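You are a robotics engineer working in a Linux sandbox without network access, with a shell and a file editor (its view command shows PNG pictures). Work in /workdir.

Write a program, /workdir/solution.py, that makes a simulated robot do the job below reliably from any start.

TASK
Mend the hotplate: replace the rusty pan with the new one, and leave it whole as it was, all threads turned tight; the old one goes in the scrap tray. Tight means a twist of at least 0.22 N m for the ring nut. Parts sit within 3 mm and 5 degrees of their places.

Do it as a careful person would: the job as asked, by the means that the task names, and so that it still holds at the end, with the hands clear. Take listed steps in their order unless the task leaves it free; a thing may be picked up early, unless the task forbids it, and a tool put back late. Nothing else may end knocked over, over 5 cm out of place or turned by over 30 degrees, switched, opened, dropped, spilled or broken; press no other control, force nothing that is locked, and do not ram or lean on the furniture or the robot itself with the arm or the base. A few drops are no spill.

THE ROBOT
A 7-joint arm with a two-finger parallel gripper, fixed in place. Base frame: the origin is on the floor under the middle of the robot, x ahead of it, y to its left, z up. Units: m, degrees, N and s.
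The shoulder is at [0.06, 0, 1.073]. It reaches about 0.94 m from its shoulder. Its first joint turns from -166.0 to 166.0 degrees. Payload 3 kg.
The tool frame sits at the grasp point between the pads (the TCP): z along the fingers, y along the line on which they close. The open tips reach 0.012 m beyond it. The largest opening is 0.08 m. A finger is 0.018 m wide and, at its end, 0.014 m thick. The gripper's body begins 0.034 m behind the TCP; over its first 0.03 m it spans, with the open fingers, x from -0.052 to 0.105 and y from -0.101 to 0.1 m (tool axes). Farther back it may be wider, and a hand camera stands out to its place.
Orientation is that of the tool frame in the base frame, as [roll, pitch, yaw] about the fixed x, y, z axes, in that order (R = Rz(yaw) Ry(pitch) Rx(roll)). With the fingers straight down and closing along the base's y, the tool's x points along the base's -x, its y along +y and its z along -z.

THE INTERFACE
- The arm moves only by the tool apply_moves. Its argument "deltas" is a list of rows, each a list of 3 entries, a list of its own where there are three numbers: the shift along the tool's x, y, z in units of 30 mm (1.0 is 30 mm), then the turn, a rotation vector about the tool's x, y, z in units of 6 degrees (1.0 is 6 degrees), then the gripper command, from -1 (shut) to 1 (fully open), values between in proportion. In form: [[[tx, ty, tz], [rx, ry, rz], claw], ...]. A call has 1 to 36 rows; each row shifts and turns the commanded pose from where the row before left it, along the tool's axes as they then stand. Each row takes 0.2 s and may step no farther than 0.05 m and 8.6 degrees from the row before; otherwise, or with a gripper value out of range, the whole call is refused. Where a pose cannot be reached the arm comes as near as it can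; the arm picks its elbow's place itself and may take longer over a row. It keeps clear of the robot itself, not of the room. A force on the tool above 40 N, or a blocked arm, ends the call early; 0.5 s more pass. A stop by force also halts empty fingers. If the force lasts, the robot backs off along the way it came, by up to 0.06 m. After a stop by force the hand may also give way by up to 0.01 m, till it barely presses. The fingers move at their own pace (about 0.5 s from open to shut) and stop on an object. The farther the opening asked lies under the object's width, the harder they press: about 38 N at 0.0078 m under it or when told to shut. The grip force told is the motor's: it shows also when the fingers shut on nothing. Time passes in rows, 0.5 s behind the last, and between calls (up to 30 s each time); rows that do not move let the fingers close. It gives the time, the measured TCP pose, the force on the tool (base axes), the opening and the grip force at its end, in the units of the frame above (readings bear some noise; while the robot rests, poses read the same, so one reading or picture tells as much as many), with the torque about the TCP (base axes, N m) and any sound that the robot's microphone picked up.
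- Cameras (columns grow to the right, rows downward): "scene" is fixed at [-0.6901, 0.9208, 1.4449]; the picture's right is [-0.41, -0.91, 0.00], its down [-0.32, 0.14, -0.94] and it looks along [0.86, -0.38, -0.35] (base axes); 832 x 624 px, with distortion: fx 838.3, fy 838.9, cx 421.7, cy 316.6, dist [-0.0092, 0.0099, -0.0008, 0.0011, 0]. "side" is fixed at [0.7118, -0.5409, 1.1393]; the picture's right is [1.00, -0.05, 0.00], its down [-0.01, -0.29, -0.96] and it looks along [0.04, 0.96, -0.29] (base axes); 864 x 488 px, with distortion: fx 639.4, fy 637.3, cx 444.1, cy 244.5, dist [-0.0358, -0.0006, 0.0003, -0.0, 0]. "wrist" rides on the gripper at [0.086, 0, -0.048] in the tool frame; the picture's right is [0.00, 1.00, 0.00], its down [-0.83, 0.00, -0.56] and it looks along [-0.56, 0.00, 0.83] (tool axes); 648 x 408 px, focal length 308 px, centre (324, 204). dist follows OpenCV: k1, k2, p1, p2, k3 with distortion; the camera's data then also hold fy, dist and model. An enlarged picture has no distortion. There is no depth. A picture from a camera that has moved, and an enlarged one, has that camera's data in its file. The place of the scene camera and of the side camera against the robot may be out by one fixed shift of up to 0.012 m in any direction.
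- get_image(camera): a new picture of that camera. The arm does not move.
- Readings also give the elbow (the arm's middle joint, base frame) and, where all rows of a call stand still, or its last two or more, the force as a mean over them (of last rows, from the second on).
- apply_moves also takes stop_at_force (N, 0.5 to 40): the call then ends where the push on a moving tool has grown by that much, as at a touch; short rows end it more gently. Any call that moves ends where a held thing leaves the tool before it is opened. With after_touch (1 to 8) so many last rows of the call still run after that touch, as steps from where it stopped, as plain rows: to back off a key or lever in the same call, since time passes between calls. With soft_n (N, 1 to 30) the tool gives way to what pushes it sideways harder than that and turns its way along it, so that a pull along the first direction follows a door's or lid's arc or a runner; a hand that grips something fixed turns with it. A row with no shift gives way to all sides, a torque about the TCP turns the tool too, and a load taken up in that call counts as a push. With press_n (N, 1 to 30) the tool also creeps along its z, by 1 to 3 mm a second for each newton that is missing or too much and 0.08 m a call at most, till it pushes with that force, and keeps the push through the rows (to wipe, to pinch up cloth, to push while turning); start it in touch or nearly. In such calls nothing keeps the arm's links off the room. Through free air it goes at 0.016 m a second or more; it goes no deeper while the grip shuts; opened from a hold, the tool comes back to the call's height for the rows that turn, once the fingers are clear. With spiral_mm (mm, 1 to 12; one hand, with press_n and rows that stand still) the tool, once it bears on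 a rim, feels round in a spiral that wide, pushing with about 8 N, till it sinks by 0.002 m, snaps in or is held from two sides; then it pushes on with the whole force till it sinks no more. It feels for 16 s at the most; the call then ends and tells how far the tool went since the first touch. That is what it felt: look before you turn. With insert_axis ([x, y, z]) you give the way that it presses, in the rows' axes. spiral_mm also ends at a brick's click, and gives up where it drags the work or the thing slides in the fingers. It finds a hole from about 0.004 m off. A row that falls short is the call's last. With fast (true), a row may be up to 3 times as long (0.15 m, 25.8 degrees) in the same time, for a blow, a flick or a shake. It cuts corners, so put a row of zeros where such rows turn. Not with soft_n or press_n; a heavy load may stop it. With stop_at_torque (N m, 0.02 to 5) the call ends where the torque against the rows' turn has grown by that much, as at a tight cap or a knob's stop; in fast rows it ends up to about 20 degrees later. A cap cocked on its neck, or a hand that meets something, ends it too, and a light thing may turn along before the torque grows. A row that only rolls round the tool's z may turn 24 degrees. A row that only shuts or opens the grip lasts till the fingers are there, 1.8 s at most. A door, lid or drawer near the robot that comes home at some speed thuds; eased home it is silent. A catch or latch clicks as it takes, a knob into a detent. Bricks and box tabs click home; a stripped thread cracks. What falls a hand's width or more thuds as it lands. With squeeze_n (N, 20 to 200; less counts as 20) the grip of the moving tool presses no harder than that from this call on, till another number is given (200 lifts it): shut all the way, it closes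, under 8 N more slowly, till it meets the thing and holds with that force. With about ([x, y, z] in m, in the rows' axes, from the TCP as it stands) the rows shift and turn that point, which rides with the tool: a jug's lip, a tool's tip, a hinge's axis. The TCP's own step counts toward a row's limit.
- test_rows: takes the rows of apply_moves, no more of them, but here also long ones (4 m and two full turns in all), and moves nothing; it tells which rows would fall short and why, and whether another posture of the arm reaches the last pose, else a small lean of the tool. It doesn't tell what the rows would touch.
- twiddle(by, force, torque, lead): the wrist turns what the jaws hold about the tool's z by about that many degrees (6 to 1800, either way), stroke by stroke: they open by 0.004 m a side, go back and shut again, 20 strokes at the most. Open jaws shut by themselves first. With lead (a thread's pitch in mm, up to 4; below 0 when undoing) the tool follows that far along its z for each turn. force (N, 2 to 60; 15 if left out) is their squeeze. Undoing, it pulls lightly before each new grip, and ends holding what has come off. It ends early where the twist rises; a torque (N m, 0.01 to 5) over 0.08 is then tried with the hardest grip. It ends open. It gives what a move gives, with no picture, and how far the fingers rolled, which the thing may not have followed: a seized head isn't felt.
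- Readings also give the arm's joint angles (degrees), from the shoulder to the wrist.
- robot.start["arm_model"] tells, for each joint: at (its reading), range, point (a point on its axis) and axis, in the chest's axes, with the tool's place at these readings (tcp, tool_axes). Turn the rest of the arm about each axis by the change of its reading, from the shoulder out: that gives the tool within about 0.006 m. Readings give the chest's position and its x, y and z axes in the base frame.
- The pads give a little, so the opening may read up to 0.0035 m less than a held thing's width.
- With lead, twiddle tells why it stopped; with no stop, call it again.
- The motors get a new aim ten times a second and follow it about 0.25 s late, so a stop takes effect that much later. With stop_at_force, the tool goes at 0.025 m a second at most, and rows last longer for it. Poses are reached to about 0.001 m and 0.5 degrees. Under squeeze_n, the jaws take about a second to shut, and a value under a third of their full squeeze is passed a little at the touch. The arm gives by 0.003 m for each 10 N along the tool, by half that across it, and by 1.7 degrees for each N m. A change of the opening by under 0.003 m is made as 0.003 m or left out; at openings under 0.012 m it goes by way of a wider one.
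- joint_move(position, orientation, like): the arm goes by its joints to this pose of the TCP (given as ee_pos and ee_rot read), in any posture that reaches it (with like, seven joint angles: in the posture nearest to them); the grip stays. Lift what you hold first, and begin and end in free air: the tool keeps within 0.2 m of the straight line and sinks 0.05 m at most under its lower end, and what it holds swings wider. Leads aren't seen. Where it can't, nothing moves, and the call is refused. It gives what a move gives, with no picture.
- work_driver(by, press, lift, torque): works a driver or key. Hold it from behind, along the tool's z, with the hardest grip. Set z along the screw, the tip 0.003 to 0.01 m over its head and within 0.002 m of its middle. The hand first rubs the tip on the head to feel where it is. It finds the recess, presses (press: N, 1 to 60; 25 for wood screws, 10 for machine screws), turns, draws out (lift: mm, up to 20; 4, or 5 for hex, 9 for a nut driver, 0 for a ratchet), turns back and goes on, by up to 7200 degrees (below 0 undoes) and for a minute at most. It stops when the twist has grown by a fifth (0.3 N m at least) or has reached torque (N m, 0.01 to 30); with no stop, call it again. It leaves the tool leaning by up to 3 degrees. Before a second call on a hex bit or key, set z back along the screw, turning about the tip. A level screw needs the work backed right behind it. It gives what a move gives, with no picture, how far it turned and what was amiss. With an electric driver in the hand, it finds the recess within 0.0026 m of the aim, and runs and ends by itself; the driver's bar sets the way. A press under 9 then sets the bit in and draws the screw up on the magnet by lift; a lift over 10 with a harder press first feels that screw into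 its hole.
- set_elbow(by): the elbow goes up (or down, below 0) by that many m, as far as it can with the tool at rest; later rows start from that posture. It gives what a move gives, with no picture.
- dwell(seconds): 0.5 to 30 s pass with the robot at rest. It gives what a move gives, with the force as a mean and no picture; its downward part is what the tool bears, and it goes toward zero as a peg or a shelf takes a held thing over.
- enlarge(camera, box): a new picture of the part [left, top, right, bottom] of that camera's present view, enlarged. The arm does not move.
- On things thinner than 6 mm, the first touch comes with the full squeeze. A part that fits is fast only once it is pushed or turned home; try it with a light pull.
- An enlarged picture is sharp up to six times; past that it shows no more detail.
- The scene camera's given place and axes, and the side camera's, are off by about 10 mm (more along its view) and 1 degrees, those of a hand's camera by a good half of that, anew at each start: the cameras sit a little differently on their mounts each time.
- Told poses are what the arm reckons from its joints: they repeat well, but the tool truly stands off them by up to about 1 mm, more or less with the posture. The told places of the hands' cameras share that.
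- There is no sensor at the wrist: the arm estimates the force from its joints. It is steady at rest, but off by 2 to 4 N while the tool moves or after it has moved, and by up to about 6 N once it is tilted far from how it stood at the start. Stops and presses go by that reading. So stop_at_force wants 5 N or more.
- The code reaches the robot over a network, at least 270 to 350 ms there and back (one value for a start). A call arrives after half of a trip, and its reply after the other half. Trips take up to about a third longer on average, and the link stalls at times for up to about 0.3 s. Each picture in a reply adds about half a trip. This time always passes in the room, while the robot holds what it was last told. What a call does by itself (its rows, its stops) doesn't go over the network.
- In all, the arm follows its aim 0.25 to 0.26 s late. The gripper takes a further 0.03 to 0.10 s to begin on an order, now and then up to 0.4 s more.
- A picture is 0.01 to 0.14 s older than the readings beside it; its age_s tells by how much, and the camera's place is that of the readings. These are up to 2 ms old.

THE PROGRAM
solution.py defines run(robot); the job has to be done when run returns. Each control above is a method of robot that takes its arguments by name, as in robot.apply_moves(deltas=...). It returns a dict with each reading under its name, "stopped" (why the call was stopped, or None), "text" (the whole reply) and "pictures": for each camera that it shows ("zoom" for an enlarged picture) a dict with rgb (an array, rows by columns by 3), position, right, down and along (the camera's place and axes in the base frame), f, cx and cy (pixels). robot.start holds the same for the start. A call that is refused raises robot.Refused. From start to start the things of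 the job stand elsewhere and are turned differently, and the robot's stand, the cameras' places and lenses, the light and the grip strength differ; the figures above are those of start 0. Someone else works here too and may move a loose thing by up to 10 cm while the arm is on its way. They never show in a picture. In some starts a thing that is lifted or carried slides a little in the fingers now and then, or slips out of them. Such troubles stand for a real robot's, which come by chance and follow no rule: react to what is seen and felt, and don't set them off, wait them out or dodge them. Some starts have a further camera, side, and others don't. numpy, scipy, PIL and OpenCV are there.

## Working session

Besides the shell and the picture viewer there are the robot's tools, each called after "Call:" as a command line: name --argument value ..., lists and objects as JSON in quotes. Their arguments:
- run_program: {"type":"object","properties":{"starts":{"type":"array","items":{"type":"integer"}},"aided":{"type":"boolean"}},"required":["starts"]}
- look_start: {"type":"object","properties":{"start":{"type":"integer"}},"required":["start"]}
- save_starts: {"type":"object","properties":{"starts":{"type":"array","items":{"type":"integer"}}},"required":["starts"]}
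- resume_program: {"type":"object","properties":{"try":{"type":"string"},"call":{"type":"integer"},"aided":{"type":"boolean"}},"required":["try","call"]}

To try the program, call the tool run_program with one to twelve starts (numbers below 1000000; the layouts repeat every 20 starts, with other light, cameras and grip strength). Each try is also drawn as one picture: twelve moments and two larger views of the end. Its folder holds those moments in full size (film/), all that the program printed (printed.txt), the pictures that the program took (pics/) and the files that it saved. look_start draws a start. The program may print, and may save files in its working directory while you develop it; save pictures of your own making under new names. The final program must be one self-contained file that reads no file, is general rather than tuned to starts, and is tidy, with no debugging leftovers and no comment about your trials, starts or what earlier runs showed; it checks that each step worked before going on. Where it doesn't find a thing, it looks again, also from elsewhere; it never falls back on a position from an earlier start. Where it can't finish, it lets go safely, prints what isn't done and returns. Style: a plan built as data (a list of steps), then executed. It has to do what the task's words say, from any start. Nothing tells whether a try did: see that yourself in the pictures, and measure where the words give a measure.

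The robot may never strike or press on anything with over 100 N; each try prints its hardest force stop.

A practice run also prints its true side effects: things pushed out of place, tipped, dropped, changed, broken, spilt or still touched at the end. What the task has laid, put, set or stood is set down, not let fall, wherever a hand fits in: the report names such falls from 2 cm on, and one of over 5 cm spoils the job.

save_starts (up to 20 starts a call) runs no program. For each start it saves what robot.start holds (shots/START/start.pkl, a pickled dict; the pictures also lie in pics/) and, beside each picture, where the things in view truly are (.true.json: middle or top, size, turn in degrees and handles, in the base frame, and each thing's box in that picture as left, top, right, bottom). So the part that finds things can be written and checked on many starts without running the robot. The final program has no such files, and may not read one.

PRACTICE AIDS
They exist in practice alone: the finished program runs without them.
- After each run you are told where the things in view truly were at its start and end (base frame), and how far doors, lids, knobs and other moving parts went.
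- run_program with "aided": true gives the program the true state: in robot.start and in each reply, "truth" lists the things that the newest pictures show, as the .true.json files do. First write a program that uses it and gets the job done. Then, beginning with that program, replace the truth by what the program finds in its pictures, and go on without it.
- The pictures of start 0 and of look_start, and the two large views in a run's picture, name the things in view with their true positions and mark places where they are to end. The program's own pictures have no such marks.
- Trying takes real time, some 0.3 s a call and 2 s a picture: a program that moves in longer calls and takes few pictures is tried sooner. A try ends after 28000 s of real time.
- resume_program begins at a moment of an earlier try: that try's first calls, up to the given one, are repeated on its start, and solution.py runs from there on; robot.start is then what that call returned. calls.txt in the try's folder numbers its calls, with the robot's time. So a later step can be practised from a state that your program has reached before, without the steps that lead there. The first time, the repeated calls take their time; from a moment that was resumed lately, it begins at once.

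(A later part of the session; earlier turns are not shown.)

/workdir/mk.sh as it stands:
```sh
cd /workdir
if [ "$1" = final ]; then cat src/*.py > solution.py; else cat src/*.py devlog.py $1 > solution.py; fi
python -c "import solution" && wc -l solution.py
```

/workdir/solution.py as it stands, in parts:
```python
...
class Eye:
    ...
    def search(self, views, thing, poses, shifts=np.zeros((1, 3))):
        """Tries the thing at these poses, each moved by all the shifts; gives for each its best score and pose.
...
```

```bash
cd /workdir && cat src/c_vision.py; awk 'length>120 {print FILENAME": "FNR}' src/*.py
```

```text
# ------------------------------------------------------------------------------------------ vision

FIXED = (0, 0, 0, 0, 0, 0)
VIEW_SPREAD = (0.4, 0.4, 0.4, 0.06, 0.06, 0.06)
EDGE_NOISE, CLEAR_EDGE, CHANCE_EDGE, DIRECTIONS, GLARE = 1.5, 0.6, 0.5, 12, 238


class View:
    """A picture of the hand camera, with the hand's pose and the poses in it of the fingers and of what they hold.

    The gains, one for each of red, green and blue, make up for the light and for the camera's colour cast.
    """

    def __init__(self, picture, hand, gap, holds=(), gains=1.0):
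        self.image = cv2.GaussianBlur(np.float32(picture["rgb"] * gains), (0, 0), 0.6)
        self.glare = cv2.erode(np.uint8(picture["rgb"].min(axis=2) >= GLARE), None)
        self.focal, self.centre = picture["f"], np.array([picture["cx"], picture["cy"]])
        self.size = np.array(self.image.shape[1::-1])
        self.hand, self.colour_maps = hand, {}
        self.fingers = Thing("fingers", (0, 0, 0), shape=fingers_shape(gap))
        self.carried = {self.fingers: np.eye(4), **dict(holds)}

    def project(self, points):
        return self.focal * points[..., :2] / np.maximum(points[..., 2:], 0.01) + self.centre

    def shows(self, points):
        pixels = self.project(points)
        return np.all((pixels > 4) & (pixels < self.size - 5), axis=-1) & (points[..., 2] > 0.01)

    def across(self, points, tangents):
        """The unit normals, in the picture, of edges through these points."""
        along = unit(self.project(points + 1e-5 * tangents) - self.project(points))
        return along[..., ::-1] * (-1, 1)

    def pull(self, points, normals):
        """How far the points move along these normals in the picture, for a shift along each of the camera's axes."""
        depth = -np.sum(normals * points[:, :2], axis=1) / points[:, 2]
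        return np.column_stack([normals, depth]) * self.focal / points[:, 2:]

    def cells(self, points):
        """The rows and columns at which the points show."""
        pixels = np.clip(self.project(points) + 0.5, 0, self.size - 1).astype(int)
        return pixels[..., 1], pixels[..., 0]

    def colour_map(self, colour):
        """How well each pixel fits the colour, from 0 to 1."""
        if colour not in self.colour_maps:
            red, green, blue = np.log(self.image + 10).transpose(2, 0, 1)
            measures = (red - green, blue - green, self.image.max(axis=2))
            inside = [[np.minimum(measure - low, high - measure) / soft
                       for measure, (low, high), soft in zip(measures, shade, (0.08, 0.08, 25))] for shade in colour]
            self.colour_maps[colour] = np.clip(0.5 + np.min(inside, axis=1).max(axis=0), 0, 1)
        return self.colour_maps[colour]

    def edge_maps(self):
        """For each direction, how clearly an edge runs across it at or beside each pixel, from 0 to 1."""
        down, right = np.gradient(np.sqrt(self.image + 10), axis=(0, 1))
        whole = np.sum(down ** 2 + right ** 2, axis=2)
        maps = []
        for angle in np.arange(DIRECTIONS) * np.pi / DIRECTIONS:
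            part = np.sum((np.cos(angle) * right + np.sin(angle) * down) ** 2, axis=2)
            clear = np.float32(np.minimum(np.sqrt(part) / CLEAR_EDGE, 1) * (part / (whole + 1e-6)) ** 4)
            maps.append(np.pad(cv2.GaussianBlur(cv2.dilate(clear, None), (0, 0), 0.8)[1:-1, 1:-1], 1))
        return np.array(maps)

    def edges_at(self, points, normals):
        """How clearly edges with these normals run through the points."""
        directions = np.round(np.arctan2(normals[:, 1], normals[:, 0]) / np.pi * DIRECTIONS).astype(int) % DIRECTIONS
        return self.edge_maps[(directions, *self.cells(points))]

    def edges(self, pixels, normals, reach):
        """For each pixel, the offset along its normal to the likeliest edge within reach, and that edge's strength."""
        steps = around(reach + 1.5, 0.5)
        line = pixels[:, None] + steps[:, None] * normals[:, None]
        lines = [np.float32(line + side * normals[:, None, ::-1] * (-1, 1)) for side in (-1.5, 0, 1.5)]
        samples = [cv2.remap(self.image, at, None, cv2.INTER_LINEAR, borderMode=cv2.BORDER_REPLICATE) for at in lines]
        profile = np.sqrt(np.mean(samples, axis=0) + 10)
        slope = norm(profile[:, 2:] - profile[:, :-2], axis=2)
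        before, here, after = slope[:, :-2], slope[:, 1:-1], slope[:, 2:]
        peaks = here * (here >= before) * (here > after)
        best = np.argmax(np.sqrt(peaks) * np.exp(-(steps[2:-2] / reach) ** 2), axis=1)
        before, here, after, strength = (part[np.arange(len(best)), best] for part in (before, here, after, peaks))
        fine = 0.25 * (after - before) / np.maximum(2 * here - before - after, 1e-6)
        return steps[2:-2][best] + np.clip(fine, -0.25, 0.25), strength


class Screen:
    """The faces that some things turn to the camera; scene gives their poses in its frame."""

    def __init__(self, scene):
        corners = [transform(pose, thing.shape.triangles) for thing, pose in scene.items()]
        a, b, c = np.float32(np.concatenate([np.empty((0, 3, 3)), *corners])).transpose(1, 0, 2)
        normal = unit(np.cross(b - a, c - a))
        offset = np.sum(normal * a, axis=1)
        self.normals, self.offsets = normal[offset < 0], offset[offset < 0, None]
        self.sides = [np.cross(start, end)[offset < 0] for start, end in ((a, b), (b, c), (c, a))]

    def hides(self, points):
        rays = np.float32(points).T
        covered = self.normals @ rays < self.offsets - 0.4 * MM
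        for side in self.sides:
            covered &= side @ rays <= 0
        return covered.any(axis=0)


def thinned(numbers, most):
    return numbers[np.linspace(0, len(numbers) - 1, min(most, len(numbers))).astype(int)]


def twist(points, pull, offset=np.eye(4)):
    """How errors that grow along pull at these points grow with a small shift and turn of a frame.

    The points' own frame stands at offset in that one.
    """
    points, pull = transform(offset, points), pull @ offset[:3, :3].T
    return np.column_stack([pull, np.cross(points, pull)])


class Eye:
    """Finds things in views, and knows where the camera sits on the hand."""

    def __init__(self, mount, things):
        self.mount, self.things = mount, things

    def camera(self, view):
        return view.hand @ self.mount

    def scene(self, view, without=None):
        """The poses of the fingers and of all found things in the camera's frame."""
        poses = {thing: inv(self.mount) @ hold for thing, hold in view.carried.items()}
        poses.update({thing: inv(self.camera(view)) @ thing.pose for thing in self.things if thing.pose is not None})
        return {thing: pose for thing, pose in poses.items() if thing is not without}

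    def outline(self, view, thing, pose, screen, most):
        """The points of the thing's outline that a view shows, their normals there, and their share of the whole."""
        shape = thing.shape
        numbers = thinned(np.flatnonzero(shape.contour(place_of(inv(pose)))), most)
        numbers = numbers[~Screen({thing: pose}).hides(transform(pose, shape.points[numbers]))]
        points = transform(pose, shape.points[numbers])
        normals = view.across(points, shape.tangents[numbers] @ pose[:3, :3].T)
        seen = view.shows(points) & ~screen.hides(points)
        return points[seen], normals[seen], seen.sum() / max(len(seen), 1)

    def outline_at(self, view, thing, pose, most=100):
        """The same for the thing at this pose on the bench, among all the others."""
        return self.outline(view, thing, inv(self.camera(view)) @ pose, Screen(self.scene(view, thing)), most)

    def shown(self, view, thing):
        """The share of the thing's outline that the view ought to show."""
        return self.outline_at(view, thing, thing.pose)[2]

    def legible(self, view, thing, pose):
        """How much of its usual score can be asked of the thing at this pose, seeing that glare blots out edges."""
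        points = self.outline_at(view, thing, pose)[0]
        return 1 - 0.7 * view.glare[view.cells(points)].sum() / max(len(points), 1)

    def search(self, views, thing, poses, shifts=np.zeros((1, 3))):
        """Tries the thing at these poses, each moved by all the shifts; gives for each its best score and pose.

        The best come first. A score, from 0 to 1, says how well edges lie under the outline and its colour within.
        """
        screens = [Screen(self.scene(view, thing)) for view in views]
        found = []
        for pose in poses:
            scores, shares = np.zeros(len(shifts)), 0.0
            for view, screen in zip(views, screens):
                camera = self.camera(view)
                at, moved = inv(camera) @ pose, (shifts @ camera[:3, :3])[:, None]
                spots = transform(at, thing.shape.spots[thing.shape.face(place_of(inv(at)))][:40])
                spots = spots[view.shows(spots)]
                spots = spots[~screen.hides(spots)]
                colour = view.colour_map(thing.colour)[view.cells(spots + moved)].sum(axis=1) / max(len(spots), 1)
                likely = colour > 0.2
                if likely.any():
                    points, normals, share = self.outline(view, thing, at, screen, 120)
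                    edges = view.edges_at(points + moved[likely], normals).sum(axis=1) / max(len(points), 1)
                    scores[likely] += share * edges * np.minimum(colour[likely] / 0.55, 1)
                    shares += share
                else:
                    shares += len(spots) > 0
            found.append((scores.max() / max(shares, 0.4), frame(shifts[np.argmax(scores)]) @ pose))
        return sorted(found, key=lambda one: -one[0])

    def score(self, views, thing):
        return self.search(views, thing, [thing.pose])[0][0]

    def evidence(self, views, thing, pose):
        """How much outline the views bear out for the thing at this pose, less what they belie."""
        return sum(np.sum(view.edges_at(*self.outline_at(view, thing, pose, 1000)[:2]) - CHANCE_EDGE) for view in views)

    def way_up(self, views, thing, pose):
        """The pose, or its turned-over twin if the edges within the thing's outline speak for that."""
        if thing.waist is None:
            return pose
        same, twin = (self.best_fit(views, thing, [one], (3, 3, 5, 1, 1, 0))[1]
                      for one in (pose, pose @ overturned(thing.waist)))
        return twin if self.evidence(views, thing, twin) > self.evidence(views, thing, same) else pose

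    def best_fit(self, views, thing, poses, spread, pivot=None):
        """Fits the thing from each of the poses, boldly and warily, and gives the best score and pose."""
        last, fitted = thing.pose, []
        for thing.pose, reaches in itertools.product(poses, ((9, 6, 4, 2.5, 1.5), (3, 2, 1.5))):
            self.fit(views, {thing: spread}, reaches, pivot=pivot)
            fitted.append((self.score(views, thing), thing.pose))
        thing.pose = last
        return max(fitted, key=lambda one: one[0])

    def narrow(self, views, thing, poses, shifts, turns, step):
        """Searches from these poses, then round the best finds with ever finer turns; gives the few best poses."""
        found = self.search(views, thing, poses, shifts)
        for turn in turns:
            poses = [turned(pose, turn * axis, transform(pose, thing.height / 2 * UP))
                     for _, pose in found[:10] for axis in (0 * UP, *np.eye(3), *-np.eye(3))]
            found = self.search(views, thing, poses, nearby(3 * step, step, 2 * step))
        return [pose for _, pose in found[:4]]

    def pinpoint(self, views, thing, poses, shifts):
        """The best score and pose, however aslant, that a search from these poses leads to."""
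        return self.best_fit(views, thing, self.narrow(views, thing, poses, shifts, (8, 4), 1.5), (3, 3, 3, 4, 4, 4))

    def fit(self, views, spreads, reaches, mount_spread=FIXED, pivot=None, by_fingers=False):
        """Moves the things in spreads, and the mount, till their outlines lie on the edges in the views.

        A spread says how far a pose may be off, as three shifts in mm and three turns in degrees: about
        the thing's own axes, or about those of the pivot. Edges are sought within each of the reaches in turn.
        by_fingers lets the fingers' outline count too.
        """
        things, view_spread = list(spreads), VIEW_SPREAD if len(views) > 1 else FIXED
        scales = np.array([*spreads.values(), mount_spread] + [view_spread] * len(views), float)
        scales = scales * np.repeat([MM, np.radians(1)], 3)
        pivots = [thing.pose if pivot is None else pivot for thing in things]
        offsets = [inv(about) @ thing.pose for about, thing in zip(pivots, things)]
        mount, hands, unknown = self.mount, [view.hand for view in views], np.zeros(scales.size)
        for reach in reaches:
            matches = [(number, slot, *match) for number, view in enumerate(views)
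                       for slot, thing in enumerate(things + [view.fingers] * by_fingers)
                       for match in self.matches(view, thing, reach)]
            for _ in range(3):
                matrix, vector = np.eye(scales.size), unknown.copy()
                for number, slot, local, pixels, normals, strengths in matches:
                    view, on_bench = views[number], slot < len(things)
                    pose = inv(self.camera(view)) @ things[slot].pose if on_bench else inv(self.mount)
                    points = transform(pose, local)
                    errors = np.sum((view.project(points) - pixels) * normals, axis=1)
                    pull = view.pull(points, normals)
                    slopes = np.zeros((len(local), *scales.shape))
                    slopes[:, len(things)] = -twist(points, pull)
                    if on_bench:
                        slopes[:, slot] = twist(local, pull @ pose[:3, :3], offsets[slot])
                        slopes[:, len(things) + 1 + number] = -twist(points, pull, self.mount)
                    slopes = (slopes * scales).reshape(len(local), -1)
                    trust = np.minimum(strengths / CLEAR_EDGE, 1) / (1 + (errors / (0.4 * reach)) ** 2)
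                    weights = (trust / EDGE_NOISE) ** 2
                    matrix += slopes.T @ (slopes * weights[:, None])
                    vector += slopes.T @ (errors * weights)
                unknown -= np.linalg.solve(matrix, vector)
                steps = [frame(step[:3], np.degrees(step[3:])) for step in unknown.reshape(-1, 6) * scales]
                for thing, about, step, offset in zip(things, pivots, steps, offsets):
                    thing.pose = about @ step @ offset
                self.mount = mount @ steps[len(things)]
                for view, hand, step in zip(views, hands, steps[len(things) + 1:]):
                    view.hand = hand @ step
        for view, hand in zip(views, hands):
            view.hand = hand

    def matches(self, view, thing, reach):
        """Points of the thing's outline, in its own frame, with the edges found near them, if it is in sight."""
        scene = self.scene(view)
        pose = scene.pop(thing)
        points, normals, _ = self.outline(view, thing, pose, Screen(scene), 400)
        if len(points) > 8:
            offsets, strengths = view.edges(view.project(points), normals, reach)
            yield transform(inv(pose), points), view.project(points) + offsets[:, None] * normals, normals, strengths
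```

```bash
cd /workdir && rm -rf old/src_082 && cp -r src old/src_082 && ./mk.sh
```

```text
1788 solution.py
```

Call:
run_program --starts '[426,427,428,429,430,431,432,433,434,435,436,437]' --aided true

```text
start 426: the program ran to its end; ended at 931 s after 402 calls; force stops 0; side effects: none; picture: runs/082_start426/film.png
truly, at the start (base frame, m): hotplate middle [0.591, 0.336, 0.793], turned -42.0 degrees; new pan middle [0.828, 0.26, 0.756], turned -82.0 degrees; flame crown middle [0.592, 0.337, 0.839], turned -42.0 degrees; burner cap middle [0.592, 0.337, 0.85], turned -42.0 degrees; pot grate middle [0.592, 0.337, 0.844], turned -42.0 degrees; ring nut middle [0.592, 0.337, 0.821], turned -42.0 degrees; rusty pan middle [0.592, 0.337, 0.819], turned -42.0 degrees; scrap tray top [0.462, 0.503, 0.751], turned -46.0 degrees; scrap tray middle [0.462, 0.503, 0.759], turned -46.0 degrees
truly, at the end (base frame, m): hotplate middle [0.591, 0.336, 0.793], turned -42.0 degrees; new pan middle [0.592, 0.337, 0.819], turned -37.0 degrees; flame crown middle [0.592, 0.337, 0.839], turned -43.0 degrees; burner cap middle [0.592, 0.337, 0.85], turned -42.0 degrees; pot grate middle [0.592, 0.337, 0.844], turned -42.0 degrees; ring nut middle [0.592, 0.337, 0.821], turned -19.0 degrees; rusty pan middle [0.462, 0.504, 0.76], turned 15.0 degrees; scrap tray top [0.462, 0.503, 0.751], turned -46.0 degrees
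The hotplate is mended.

start 427: the program ran to its end; ended at 894 s after 389 calls; force stops 0; side effects: none; picture: runs/082_start427/film.png
truly, at the start (base frame, m): hotplate middle [0.608, 0.281, 0.793], turned -46.0 degrees; new pan middle [0.74, 0.157, 0.756], turned -46.0 degrees; flame crown middle [0.608, 0.282, 0.839], turned -46.0 degrees; burner cap middle [0.608, 0.282, 0.85], turned -46.0 degrees; pot grate middle [0.608, 0.282, 0.844], turned -46.0 degrees; ring nut middle [0.608, 0.282, 0.821], turned -46.0 degrees; rusty pan middle [0.608, 0.282, 0.819], turned -46.0 degrees; maple pastry board middle [0.608, 0.301, 0.741], turned -46.0 degrees
truly, at the end (base frame, m): hotplate middle [0.606, 0.282, 0.793], turned -46.0 degrees; new pan middle [0.606, 0.284, 0.819], turned -33.0 degrees; flame crown middle [0.607, 0.283, 0.839], turned -47.0 degrees; burner cap middle [0.607, 0.283, 0.85], turned -46.0 degrees; pot grate middle [0.607, 0.284, 0.844], turned -46.0 degrees; ring nut middle [0.606, 0.283, 0.821], turned -25.0 degrees; rusty pan middle [0.448, 0.453, 0.76], turned -76.0 degrees; scrap tray top [0.447, 0.451, 0.751], turned -46.0 degrees
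The hotplate is mended.

start 428: the program ran to its end; ended at 977 s after 418 calls; force stops 0; side effects: none; picture: runs/082_start428/film.png
truly, at the start (base frame, m): hotplate middle [0.566, 0.281, 0.793], turned -50.0 degrees; new pan middle [0.791, 0.206, 0.756], turned 138.0 degrees; flame crown middle [0.567, 0.282, 0.839], turned -50.0 degrees; burner cap middle [0.567, 0.282, 0.85], turned -50.0 degrees; pot grate middle [0.567, 0.282, 0.844], turned -50.0 degrees; ring nut middle [0.567, 0.282, 0.821], turned -50.0 degrees; rusty pan middle [0.567, 0.282, 0.819], turned -50.0 degrees; scrap tray top [0.45, 0.469, 0.751], turned -47.0 degrees
truly, at the end (base frame, m): hotplate middle [0.567, 0.28, 0.793], turned -50.0 degrees; new pan middle [0.567, 0.281, 0.819], turned 167.0 degrees; flame crown middle [0.568, 0.28, 0.839], turned -50.0 degrees; burner cap middle [0.568, 0.28, 0.85], turned -51.0 degrees; pot grate middle [0.568, 0.281, 0.844], turned -50.0 degrees; ring nut middle [0.568, 0.281, 0.821], turned -28.0 degrees; rusty pan middle [0.448, 0.469, 0.76], turned -3.0 degrees; scrap tray top [0.45, 0.469, 0.751], turned -47.0 degrees
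Trouble: the pot grate is not where it should be.
The hotplate is mended.

start 429: the program ran to its end; ended at 911 s after 398 calls; force stops 0; side effects: none; picture: runs/082_start429/film.png
truly, at the start (base frame, m): hotplate middle [0.619, 0.46, 0.793], turned -40.0 degrees; new pan middle [0.783, 0.357, 0.756], turned -45.0 degrees; flame crown middle [0.619, 0.461, 0.839], turned -40.0 degrees; burner cap middle [0.619, 0.461, 0.85], turned -40.0 degrees; pot grate middle [0.619, 0.461, 0.844], turned -40.0 degrees; ring nut middle [0.619, 0.461, 0.821], turned -40.0 degrees; rusty pan middle [0.619, 0.461, 0.819], turned -40.0 degrees; scrap tray top [0.484, 0.645, 0.751], turned -45.0 degrees
truly, at the end (base frame, m): hotplate middle [0.618, 0.46, 0.793], turned -39.0 degrees; new pan middle [0.619, 0.461, 0.819], turned -2.0 degrees; flame crown middle [0.619, 0.46, 0.839], turned -39.0 degrees; burner cap middle [0.619, 0.459, 0.85], turned -38.0 degrees; pot grate middle [0.619, 0.461, 0.844], turned -39.0 degrees; ring nut middle [0.619, 0.46, 0.821], turned -17.0 degrees; rusty pan middle [0.483, 0.645, 0.76], turned 0.0 degrees; scrap tray top [0.484, 0.645, 0.751], turned -45.0 degrees
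The hotplate is mended.

start 430: the program ran to its end; ended at 972 s after 416 calls; force stops 0; side effects: none; picture: runs/082_start430/film.png
truly, at the start (base frame, m): hotplate middle [0.627, 0.375, 0.793], turned -39.0 degrees; new pan middle [0.792, 0.269, 0.756], turned -44.0 degrees; flame crown middle [0.627, 0.376, 0.839], turned -39.0 degrees; burner cap middle [0.627, 0.376, 0.85], turned -39.0 degrees; pot grate middle [0.627, 0.376, 0.844], turned -39.0 degrees; ring nut middle [0.627, 0.376, 0.821], turned -39.0 degrees; rusty pan middle [0.627, 0.376, 0.819], turned -39.0 degrees; scrap tray top [0.491, 0.554, 0.751], turned -44.0 degrees; scrap tray middle [0.491, 0.554, 0.759], turned -44.0 degrees
truly, at the end (base frame, m): hotplate middle [0.625, 0.374, 0.793], turned -39.0 degrees; new pan middle [0.625, 0.376, 0.819], turned -7.0 degrees; flame crown middle [0.625, 0.376, 0.839], turned -40.0 degrees; burner cap middle [0.625, 0.375, 0.85], turned -39.0 degrees; pot grate middle [0.625, 0.375, 0.844], turned -40.0 degrees; ring nut middle [0.625, 0.375, 0.821], turned -29.0 degrees; rusty pan middle [0.49, 0.555, 0.76], turned 15.0 degrees; scrap tray top [0.491, 0.554, 0.751], turned -44.0 degrees
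Trouble: the ring nut is not where it should be.
The hotplate is mended.

start 431: the program ran to its end; ended at 936 s after 397 calls; force stops 0; side effects: none; picture: runs/082_start431/film.png
truly, at the start (base frame, m): hotplate middle [0.535, 0.393, 0.793], turned -49.0 degrees; new pan middle [0.673, 0.226, 0.756], turned 108.0 degrees; flame crown middle [0.536, 0.394, 0.839], turned -49.0 degrees; burner cap middle [0.536, 0.394, 0.85], turned -49.0 degrees; pot grate middle [0.536, 0.394, 0.844], turned -49.0 degrees; ring nut middle [0.536, 0.394, 0.821], turned -49.0 degrees; rusty pan middle [0.536, 0.394, 0.819], turned -49.0 degrees; scrap tray top [0.417, 0.573, 0.751], turned -48.0 degrees; maple pastry board middle [0.572, 0.417, 0.741], turned -48.0 degrees; scrap tray middle [0.417, 0.573, 0.759], turned -48.0 degrees
truly, at the end (base frame, m): hotplate middle [0.535, 0.392, 0.793], turned -49.0 degrees; new pan middle [0.536, 0.393, 0.819], turned -179.0 degrees; flame crown middle [0.535, 0.394, 0.839], turned -49.0 degrees; burner cap middle [0.535, 0.393, 0.85], turned -49.0 degrees; pot grate middle [0.535, 0.393, 0.844], turned -49.0 degrees; ring nut middle [0.535, 0.393, 0.821], turned -22.0 degrees; rusty pan middle [0.417, 0.572, 0.76], turned -3.0 degrees; scrap tray top [0.417, 0.573, 0.751], turned -48.0 degrees
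The hotplate is mended.

start 432: the program ran to its end; ended at 938 s after 396 calls; force stops 0; side effects: none; picture: runs/082_start432/film.png
truly, at the start (base frame, m): hotplate middle [0.722, 0.45, 0.793], turned -38.0 degrees; new pan middle [0.838, 0.27, 0.756], turned 122.0 degrees; flame crown middle [0.722, 0.451, 0.839], turned -38.0 degrees; burner cap middle [0.722, 0.451, 0.85], turned -38.0 degrees; pot grate middle [0.722, 0.451, 0.844], turned -38.0 degrees; ring nut middle [0.722, 0.451, 0.821], turned -38.0 degrees; rusty pan middle [0.722, 0.451, 0.819], turned -38.0 degrees; scrap tray top [0.543, 0.573, 0.751], turned -43.0 degrees
truly, at the end (base frame, m): hotplate middle [0.718, 0.449, 0.793], turned -39.0 degrees; new pan middle [0.719, 0.45, 0.819], turned 107.0 degrees; flame crown middle [0.719, 0.45, 0.839], turned -39.0 degrees; burner cap middle [0.719, 0.45, 0.85], turned -38.0 degrees; pot grate middle [0.718, 0.45, 0.844], turned -39.0 degrees; ring nut middle [0.718, 0.449, 0.821], turned -14.0 degrees; rusty pan middle [0.543, 0.574, 0.76], turned -11.0 degrees; scrap tray top [0.543, 0.574, 0.751], turned -43.0 degrees
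The hotplate is mended.

start 433: the program ran to its end; ended at 928 s after 396 calls; force stops 0; side effects: none; picture: runs/082_start433/film.png
truly, at the start (base frame, m): hotplate middle [0.625, 0.425, 0.793], turned -43.0 degrees; new pan middle [0.72, 0.198, 0.756], turned 140.0 degrees; flame crown middle [0.626, 0.426, 0.839], turned -43.0 degrees; burner cap middle [0.626, 0.426, 0.85], turned -43.0 degrees; pot grate middle [0.626, 0.426, 0.844], turned -43.0 degrees; ring nut middle [0.626, 0.426, 0.821], turned -43.0 degrees; rusty pan middle [0.626, 0.426, 0.819], turned -43.0 degrees; scrap tray top [0.438, 0.519, 0.751], turned -43.0 degrees
truly, at the end (base frame, m): hotplate middle [0.625, 0.426, 0.793], turned -43.0 degrees; new pan middle [0.626, 0.428, 0.819], turned -161.0 degrees; flame crown middle [0.626, 0.427, 0.839], turned -44.0 degrees; burner cap middle [0.626, 0.426, 0.85], turned -43.0 degrees; pot grate middle [0.626, 0.427, 0.844], turned -43.0 degrees; ring nut middle [0.626, 0.427, 0.821], turned -20.0 degrees; rusty pan middle [0.437, 0.519, 0.76], turned 2.0 degrees; scrap tray top [0.438, 0.519, 0.751], turned -43.0 degrees
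The hotplate is mended.

start 434: the program ran to its end; ended at 1027 s after 447 calls; force stops 0; side effects: none; picture: runs/082_start434/film.png
truly, at the start (base frame, m): hotplate middle [0.73, 0.377, 0.793], turned -52.0 degrees; new pan middle [0.862, 0.22, 0.756], turned 58.0 degrees; flame crown middle [0.731, 0.378, 0.839], turned -52.0 degrees; burner cap middle [0.731, 0.378, 0.85], turned -52.0 degrees; pot grate middle [0.731, 0.378, 0.844], turned -52.0 degrees; ring nut middle [0.731, 0.378, 0.821], turned -52.0 degrees; rusty pan middle [0.731, 0.378, 0.819], turned -52.0 degrees; scrap tray top [0.551, 0.498, 0.751], turned -47.0 degrees
truly, at the end (base frame, m): hotplate middle [0.729, 0.378, 0.793], turned -52.0 degrees; new pan middle [0.729, 0.378, 0.819], turned 106.0 degrees; flame crown middle [0.73, 0.379, 0.839], turned -46.0 degrees; burner cap middle [0.731, 0.38, 0.85], turned -45.0 degrees; pot grate middle [0.73, 0.378, 0.844], turned -52.0 degrees; ring nut middle [0.73, 0.378, 0.821], turned -26.0 degrees; rusty pan middle [0.551, 0.499, 0.76], turned -3.0 degrees; scrap tray top [0.551, 0.498, 0.751], turned -47.0 degrees
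Trouble: the load slipped out on the way.
Trouble: the load slipped out on the way.
The hotplate is mended.

start 435: the program ran to its end; ended at 906 s after 401 calls; force stops 0; side effects: none; picture: runs/082_start435/film.png
truly, at the start (base frame, m): hotplate middle [0.585, 0.411, 0.793], turned -44.0 degrees; new pan middle [0.68, 0.24, 0.756], turned -44.0 degrees; flame crown middle [0.585, 0.412, 0.839], turned -44.0 degrees; burner cap middle [0.585, 0.412, 0.85], turned -44.0 degrees; pot grate middle [0.585, 0.412, 0.844], turned -44.0 degrees; ring nut middle [0.585, 0.412, 0.821], turned -44.0 degrees; rusty pan middle [0.585, 0.412, 0.819], turned -44.0 degrees; scrap tray top [0.376, 0.523, 0.751], turned -44.0 degrees; maple pastry board middle [0.542, 0.378, 0.741], turned -44.0 degrees
truly, at the end (base frame, m): hotplate middle [0.584, 0.41, 0.793], turned -44.0 degrees; new pan middle [0.584, 0.411, 0.819], turned -18.0 degrees; flame crown middle [0.585, 0.411, 0.839], turned -44.0 degrees; burner cap middle [0.585, 0.411, 0.85], turned -44.0 degrees; pot grate middle [0.585, 0.412, 0.844], turned -44.0 degrees; ring nut middle [0.585, 0.411, 0.821], turned 99.0 degrees; rusty pan middle [0.375, 0.523, 0.76], turned 3.0 degrees; scrap tray top [0.376, 0.523, 0.751], turned -44.0 degrees
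The hotplate is mended.

start 436: the program ran to its end; ended at 993 s after 424 calls; force stops 0; side effects: none; picture: runs/082_start436/film.png
truly, at the start (base frame, m): hotplate middle [0.66, 0.322, 0.793], turned -43.0 degrees; new pan middle [0.782, 0.133, 0.756], turned -57.0 degrees; flame crown middle [0.661, 0.322, 0.839], turned -43.0 degrees; burner cap middle [0.661, 0.322, 0.85], turned -43.0 degrees; pot grate middle [0.661, 0.322, 0.844], turned -43.0 degrees; ring nut middle [0.661, 0.322, 0.821], turned -43.0 degrees; rusty pan middle [0.661, 0.322, 0.819], turned -43.0 degrees; scrap tray top [0.472, 0.428, 0.751], turned -46.0 degrees; scrap tray middle [0.472, 0.428, 0.759], turned -46.0 degrees; maple pastry board middle [0.631, 0.276, 0.741], turned -46.0 degrees
truly, at the end (base frame, m): hotplate middle [0.66, 0.321, 0.793], turned -41.0 degrees; new pan middle [0.66, 0.323, 0.819], turned -24.0 degrees; flame crown middle [0.66, 0.321, 0.839], turned -41.0 degrees; burner cap middle [0.66, 0.321, 0.85], turned -41.0 degrees; pot grate middle [0.661, 0.321, 0.844], turned -42.0 degrees; ring nut middle [0.66, 0.322, 0.821], turned -17.0 degrees; rusty pan middle [0.472, 0.429, 0.76], turned 15.0 degrees; scrap tray top [0.472, 0.428, 0.751], turned -46.0 degrees
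Trouble: the ring nut did not come up with the fingers.
The hotplate is mended.

start 437: the program ran to its end; ended at 954 s after 409 calls; force stops 0; side effects: none; picture: runs/082_start437/film.png
truly, at the start (base frame, m): hotplate middle [0.695, 0.394, 0.793], turned -44.0 degrees; new pan middle [0.79, 0.193, 0.756], turned -77.0 degrees; flame crown middle [0.696, 0.395, 0.839], turned -44.0 degrees; burner cap middle [0.696, 0.395, 0.85], turned -44.0 degrees; pot grate middle [0.696, 0.395, 0.844], turned -44.0 degrees; ring nut middle [0.696, 0.395, 0.821], turned -44.0 degrees; rusty pan middle [0.696, 0.395, 0.819], turned -44.0 degrees; scrap tray top [0.506, 0.515, 0.751], turned -43.0 degrees; maple pastry board middle [0.673, 0.372, 0.741], turned -43.0 degrees; scrap tray middle [0.506, 0.515, 0.759], turned -43.0 degrees
truly, at the end (base frame, m): hotplate middle [0.695, 0.393, 0.793], turned -44.0 degrees; new pan middle [0.695, 0.394, 0.819], turned -16.0 degrees; flame crown middle [0.696, 0.394, 0.839], turned -44.0 degrees; burner cap middle [0.696, 0.394, 0.85], turned -43.0 degrees; pot grate middle [0.696, 0.394, 0.844], turned -44.0 degrees; ring nut middle [0.696, 0.394, 0.821], turned -20.0 degrees; rusty pan middle [0.506, 0.516, 0.76], turned 3.0 degrees; scrap tray top [0.506, 0.515, 0.751], turned -43.0 degrees
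Trouble: the pot grate is not where it should be.
The hotplate is mended.
```

```bash
cd /workdir && LIM=8 python odd.py 082 | cut -c1-150; grep -h "twiddle" runs/082*/log.txt | grep -v "stop\[" | grep "torque asked" | cut -c1-130
```

```text
== 082_start426
== 082_start427
== 082_start428
 890.1 slanted 0.20 at [281.4 643.7 777.9] tilt 8.1 ERR [-25.6 -48.3 8.9]
 890.1 v60 LOSE pot grate
 890.1 TROUBLE in follow the pot grate is not where it should be
 913.2 v63 examine pot grate True flat 0.95 at [307.1 692.1 769. ] tilt 0.0 ERR [ 0.1 0.1 -0. ] cpu 2
== 082_start429
== 082_start430
 615.3 slanted 0.00 at [240.1 578.5 733.2] tilt 0.1 ERR [ 21.1 -75.5 -9.8]
 615.3 v45 LOSE ring nut
 615.3 TROUBLE in follow the ring nut is not where it should be
 635.4 v48 examine ring nut True flat 0.94 at [218.7 652.9 742.3] tilt 0.0 ERR [-0.3 -1.1 -0.7] cpu 1
== 082_start431
== 082_start432
== 082_start433
== 082_start434
 782.2 stop[323] apply_moves stopped in row 6: the held thing left the tool; the [1.5 0.1 0.7] gap 0.0
 782.2 TROUBLE in line_up the load slipped out on the way
 783.5 v52 LOSE flame crown
 803.8 v55 examine flame crown True flat 0.93 at [563. 339.8 757.6] tilt 0.0 ERR [1. 0.8 0.6] cpu 1
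 877.0 stop[374] apply_moves stopped in row 20: the held thing left the tool; the [ 1. 0.2 -0.2] gap 0.0
 877.0 TROUBLE in line_up the load slipped out on the way
 878.3 v61 LOSE burner cap
 896.9 slanted 0.94 at [732.6 341.1 847.1] tilt 54.5 ERR [0.6 0.1 0.1]
== 082_start435
== 082_start436
 448.7 stop[190] apply_moves stopped in row 2: the held thing left the tool; the [ 0.6 -0.5 -1.2] gap 0.0
 448.7 v30 LOSE ring nut
 451.6 TROUBLE in take the ring nut did not come up with the fingers
 475.3 v33 examine ring nut True flat 0.93 at [660.3 323.4 825.4] tilt 0.0 ERR [0.3 1.4 0.4] cpu 1
== 082_start437
 866.5 slanted 0.16 at [323.7 664.4 774.2] tilt 3.6 ERR [55.7 31.4 5.2]
 866.5 v60 LOSE pot grate
 866.5 TROUBLE in follow the pot grate is not where it should be
 890.3 v63 examine pot grate True flat 0.95 at [267.7 632.8 768.2] tilt 0.0 ERR [-0.3 -0.2 -0.8] cpu 2
 748.9   twiddle 364.0 the twist at the wrist rose to the torque asked for [-0.03, -0.13, 0.05] [0.5917, 0.3366, 0.8298]
 769.0   twiddle 1.0 the twist at the wrist rose to the torque asked for [0.07, -0.07, -0.02] [0.5924, 0.3367, 0.8297]
 725.0   twiddle 365.0 the twist at the wrist rose to the torque asked for [-0.01, 0.09, 0.2] [0.6065, 0.2837, 0.8272]
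 736.4   twiddle 0.0 the twist at the wrist rose to the torque asked for [0.13, -0.05, 0.28] [0.6063, 0.2834, 0.827]
 760.8   twiddle 364.0 the twist at the wrist rose to the torque asked for [-0.08, 0.3, 0.17] [0.5673, 0.2802, 0.8294]
 773.0   twiddle 0.0 the twist at the wrist rose to the torque asked for [-0.01, -0.04, 0.21] [0.5674, 0.2804, 0.8293]
 736.9   twiddle 370.0 the twist at the wrist rose to the torque asked for [-0.05, -0.12, 0.07] [0.6186, 0.4601, 0.83]
 749.5   twiddle 1.0 the twist at the wrist rose to the torque asked for [0.0, 0.05, -0.04] [0.6186, 0.4601, 0.8301]
 795.7   twiddle 390.0 the twist at the wrist rose to the torque asked for [0.12, -0.08, -0.04] [0.6252, 0.3746, 0.8258]
 807.6   twiddle 0.0 the twist at the wrist rose to the torque asked for [0.21, -0.12, 0.04] [0.6253, 0.3746, 0.8257]
 745.4   twiddle 390.0 the twist at the wrist rose to the torque asked for [0.03, 0.14, 0.02] [0.5352, 0.3934, 0.829]
 771.7   twiddle 7.0 the twist at the wrist rose to the torque asked for [-0.09, 0.06, 0.01] [0.535, 0.3932, 0.8293]
 757.5   twiddle 420.0 the twist at the wrist rose to the torque asked for [0.08, -0.05, 0.02] [0.7178, 0.4486, 0.8297]
 778.6   twiddle 1.0 the twist at the wrist rose to the torque asked for [0.06, -0.06, -0.11] [0.7183, 0.4491, 0.8296]
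 748.2   twiddle 370.0 the twist at the wrist rose to the torque asked for [0.03, 0.03, -0.06] [0.626, 0.4262, 0.8291]
 768.7   twiddle 15.0 the twist at the wrist rose to the torque asked for [0.0, -0.03, -0.05] [0.6251, 0.4266, 0.8283]
 738.3   twiddle 407.0 the twist at the wrist rose to the torque asked for [-0.08, 0.09, -0.1] [0.73, 0.378, 0.829]
 750.6   twiddle 1.0 the twist at the wrist rose to the torque asked for [-0.02, 0.17, -0.13] [0.7299, 0.3781, 0.829]
 739.2   twiddle 380.0 the twist at the wrist rose to the torque asked for [0.05, 0.03, 0.1] [0.5847, 0.4113, 0.8275]
 751.5   twiddle 1.0 the twist at the wrist rose to the torque asked for [-0.03, -0.05, 0.07] [0.5847, 0.4116, 0.8274]
 821.0   twiddle 364.0 the twist at the wrist rose to the torque asked for [-0.01, 0.2, -0.07] [0.6601, 0.3226, 0.8265]
 833.3   twiddle 0.0 the twist at the wrist rose to the torque asked for [0.13, 0.06, -0.06] [0.6601, 0.3227, 0.8266]
 742.3   twiddle 371.0 the twist at the wrist rose to the torque asked for [-0.08, -0.03, -0.15] [0.6957, 0.3946, 0.8261]
 754.5   twiddle 1.0 the twist at the wrist rose to the torque asked for [-0.06, -0.01, -0.2] [0.6957, 0.3948, 0.8259]
```

```bash
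cd /workdir && ./mk.sh final && python - <<'E'
import ast,re,collections
s=open('solution.py').read(); t=ast.parse(s)
words=collections.Counter(re.findall(r'[A-Za-z_]\w*',s))
defs=[n.name for n in ast.walk(t) if isinstance(n,(ast.FunctionDef,ast.ClassDef))]
for n in t.body:
    if isinstance(n,ast.Assign):
        defs+=[x.id for tg in n.targets for x in ast.walk(tg) if isinstance(x,ast.Name)]
    if isinstance(n,(ast.Import,ast.ImportFrom)): defs+=[(a.asname or a.name) for a in n.names]
print('unused:',[d for d in defs if words[d]<2 and not d.startswith('__')])
print(max(map(len,s.splitlines())), [w for w in ('open(','pickle','truth','imwrite','_log') if re.search(r'(?<![\w.])'+re.escape(w),s)], re.findall(r'print\(.*',s))
E
cp solution.py old/solution_083.py; md5sum solution.py
```

```text
1700 solution.py
unused: []
120 [] ['print(f"Trouble: {trouble}.")', 'print("Not done: " + "; ".join(step.words for step in left) + "." if left else "The hotplate is mended.")']
8b0c3b3ab4d94f95ea908afa69dd49ca  solution.py
```

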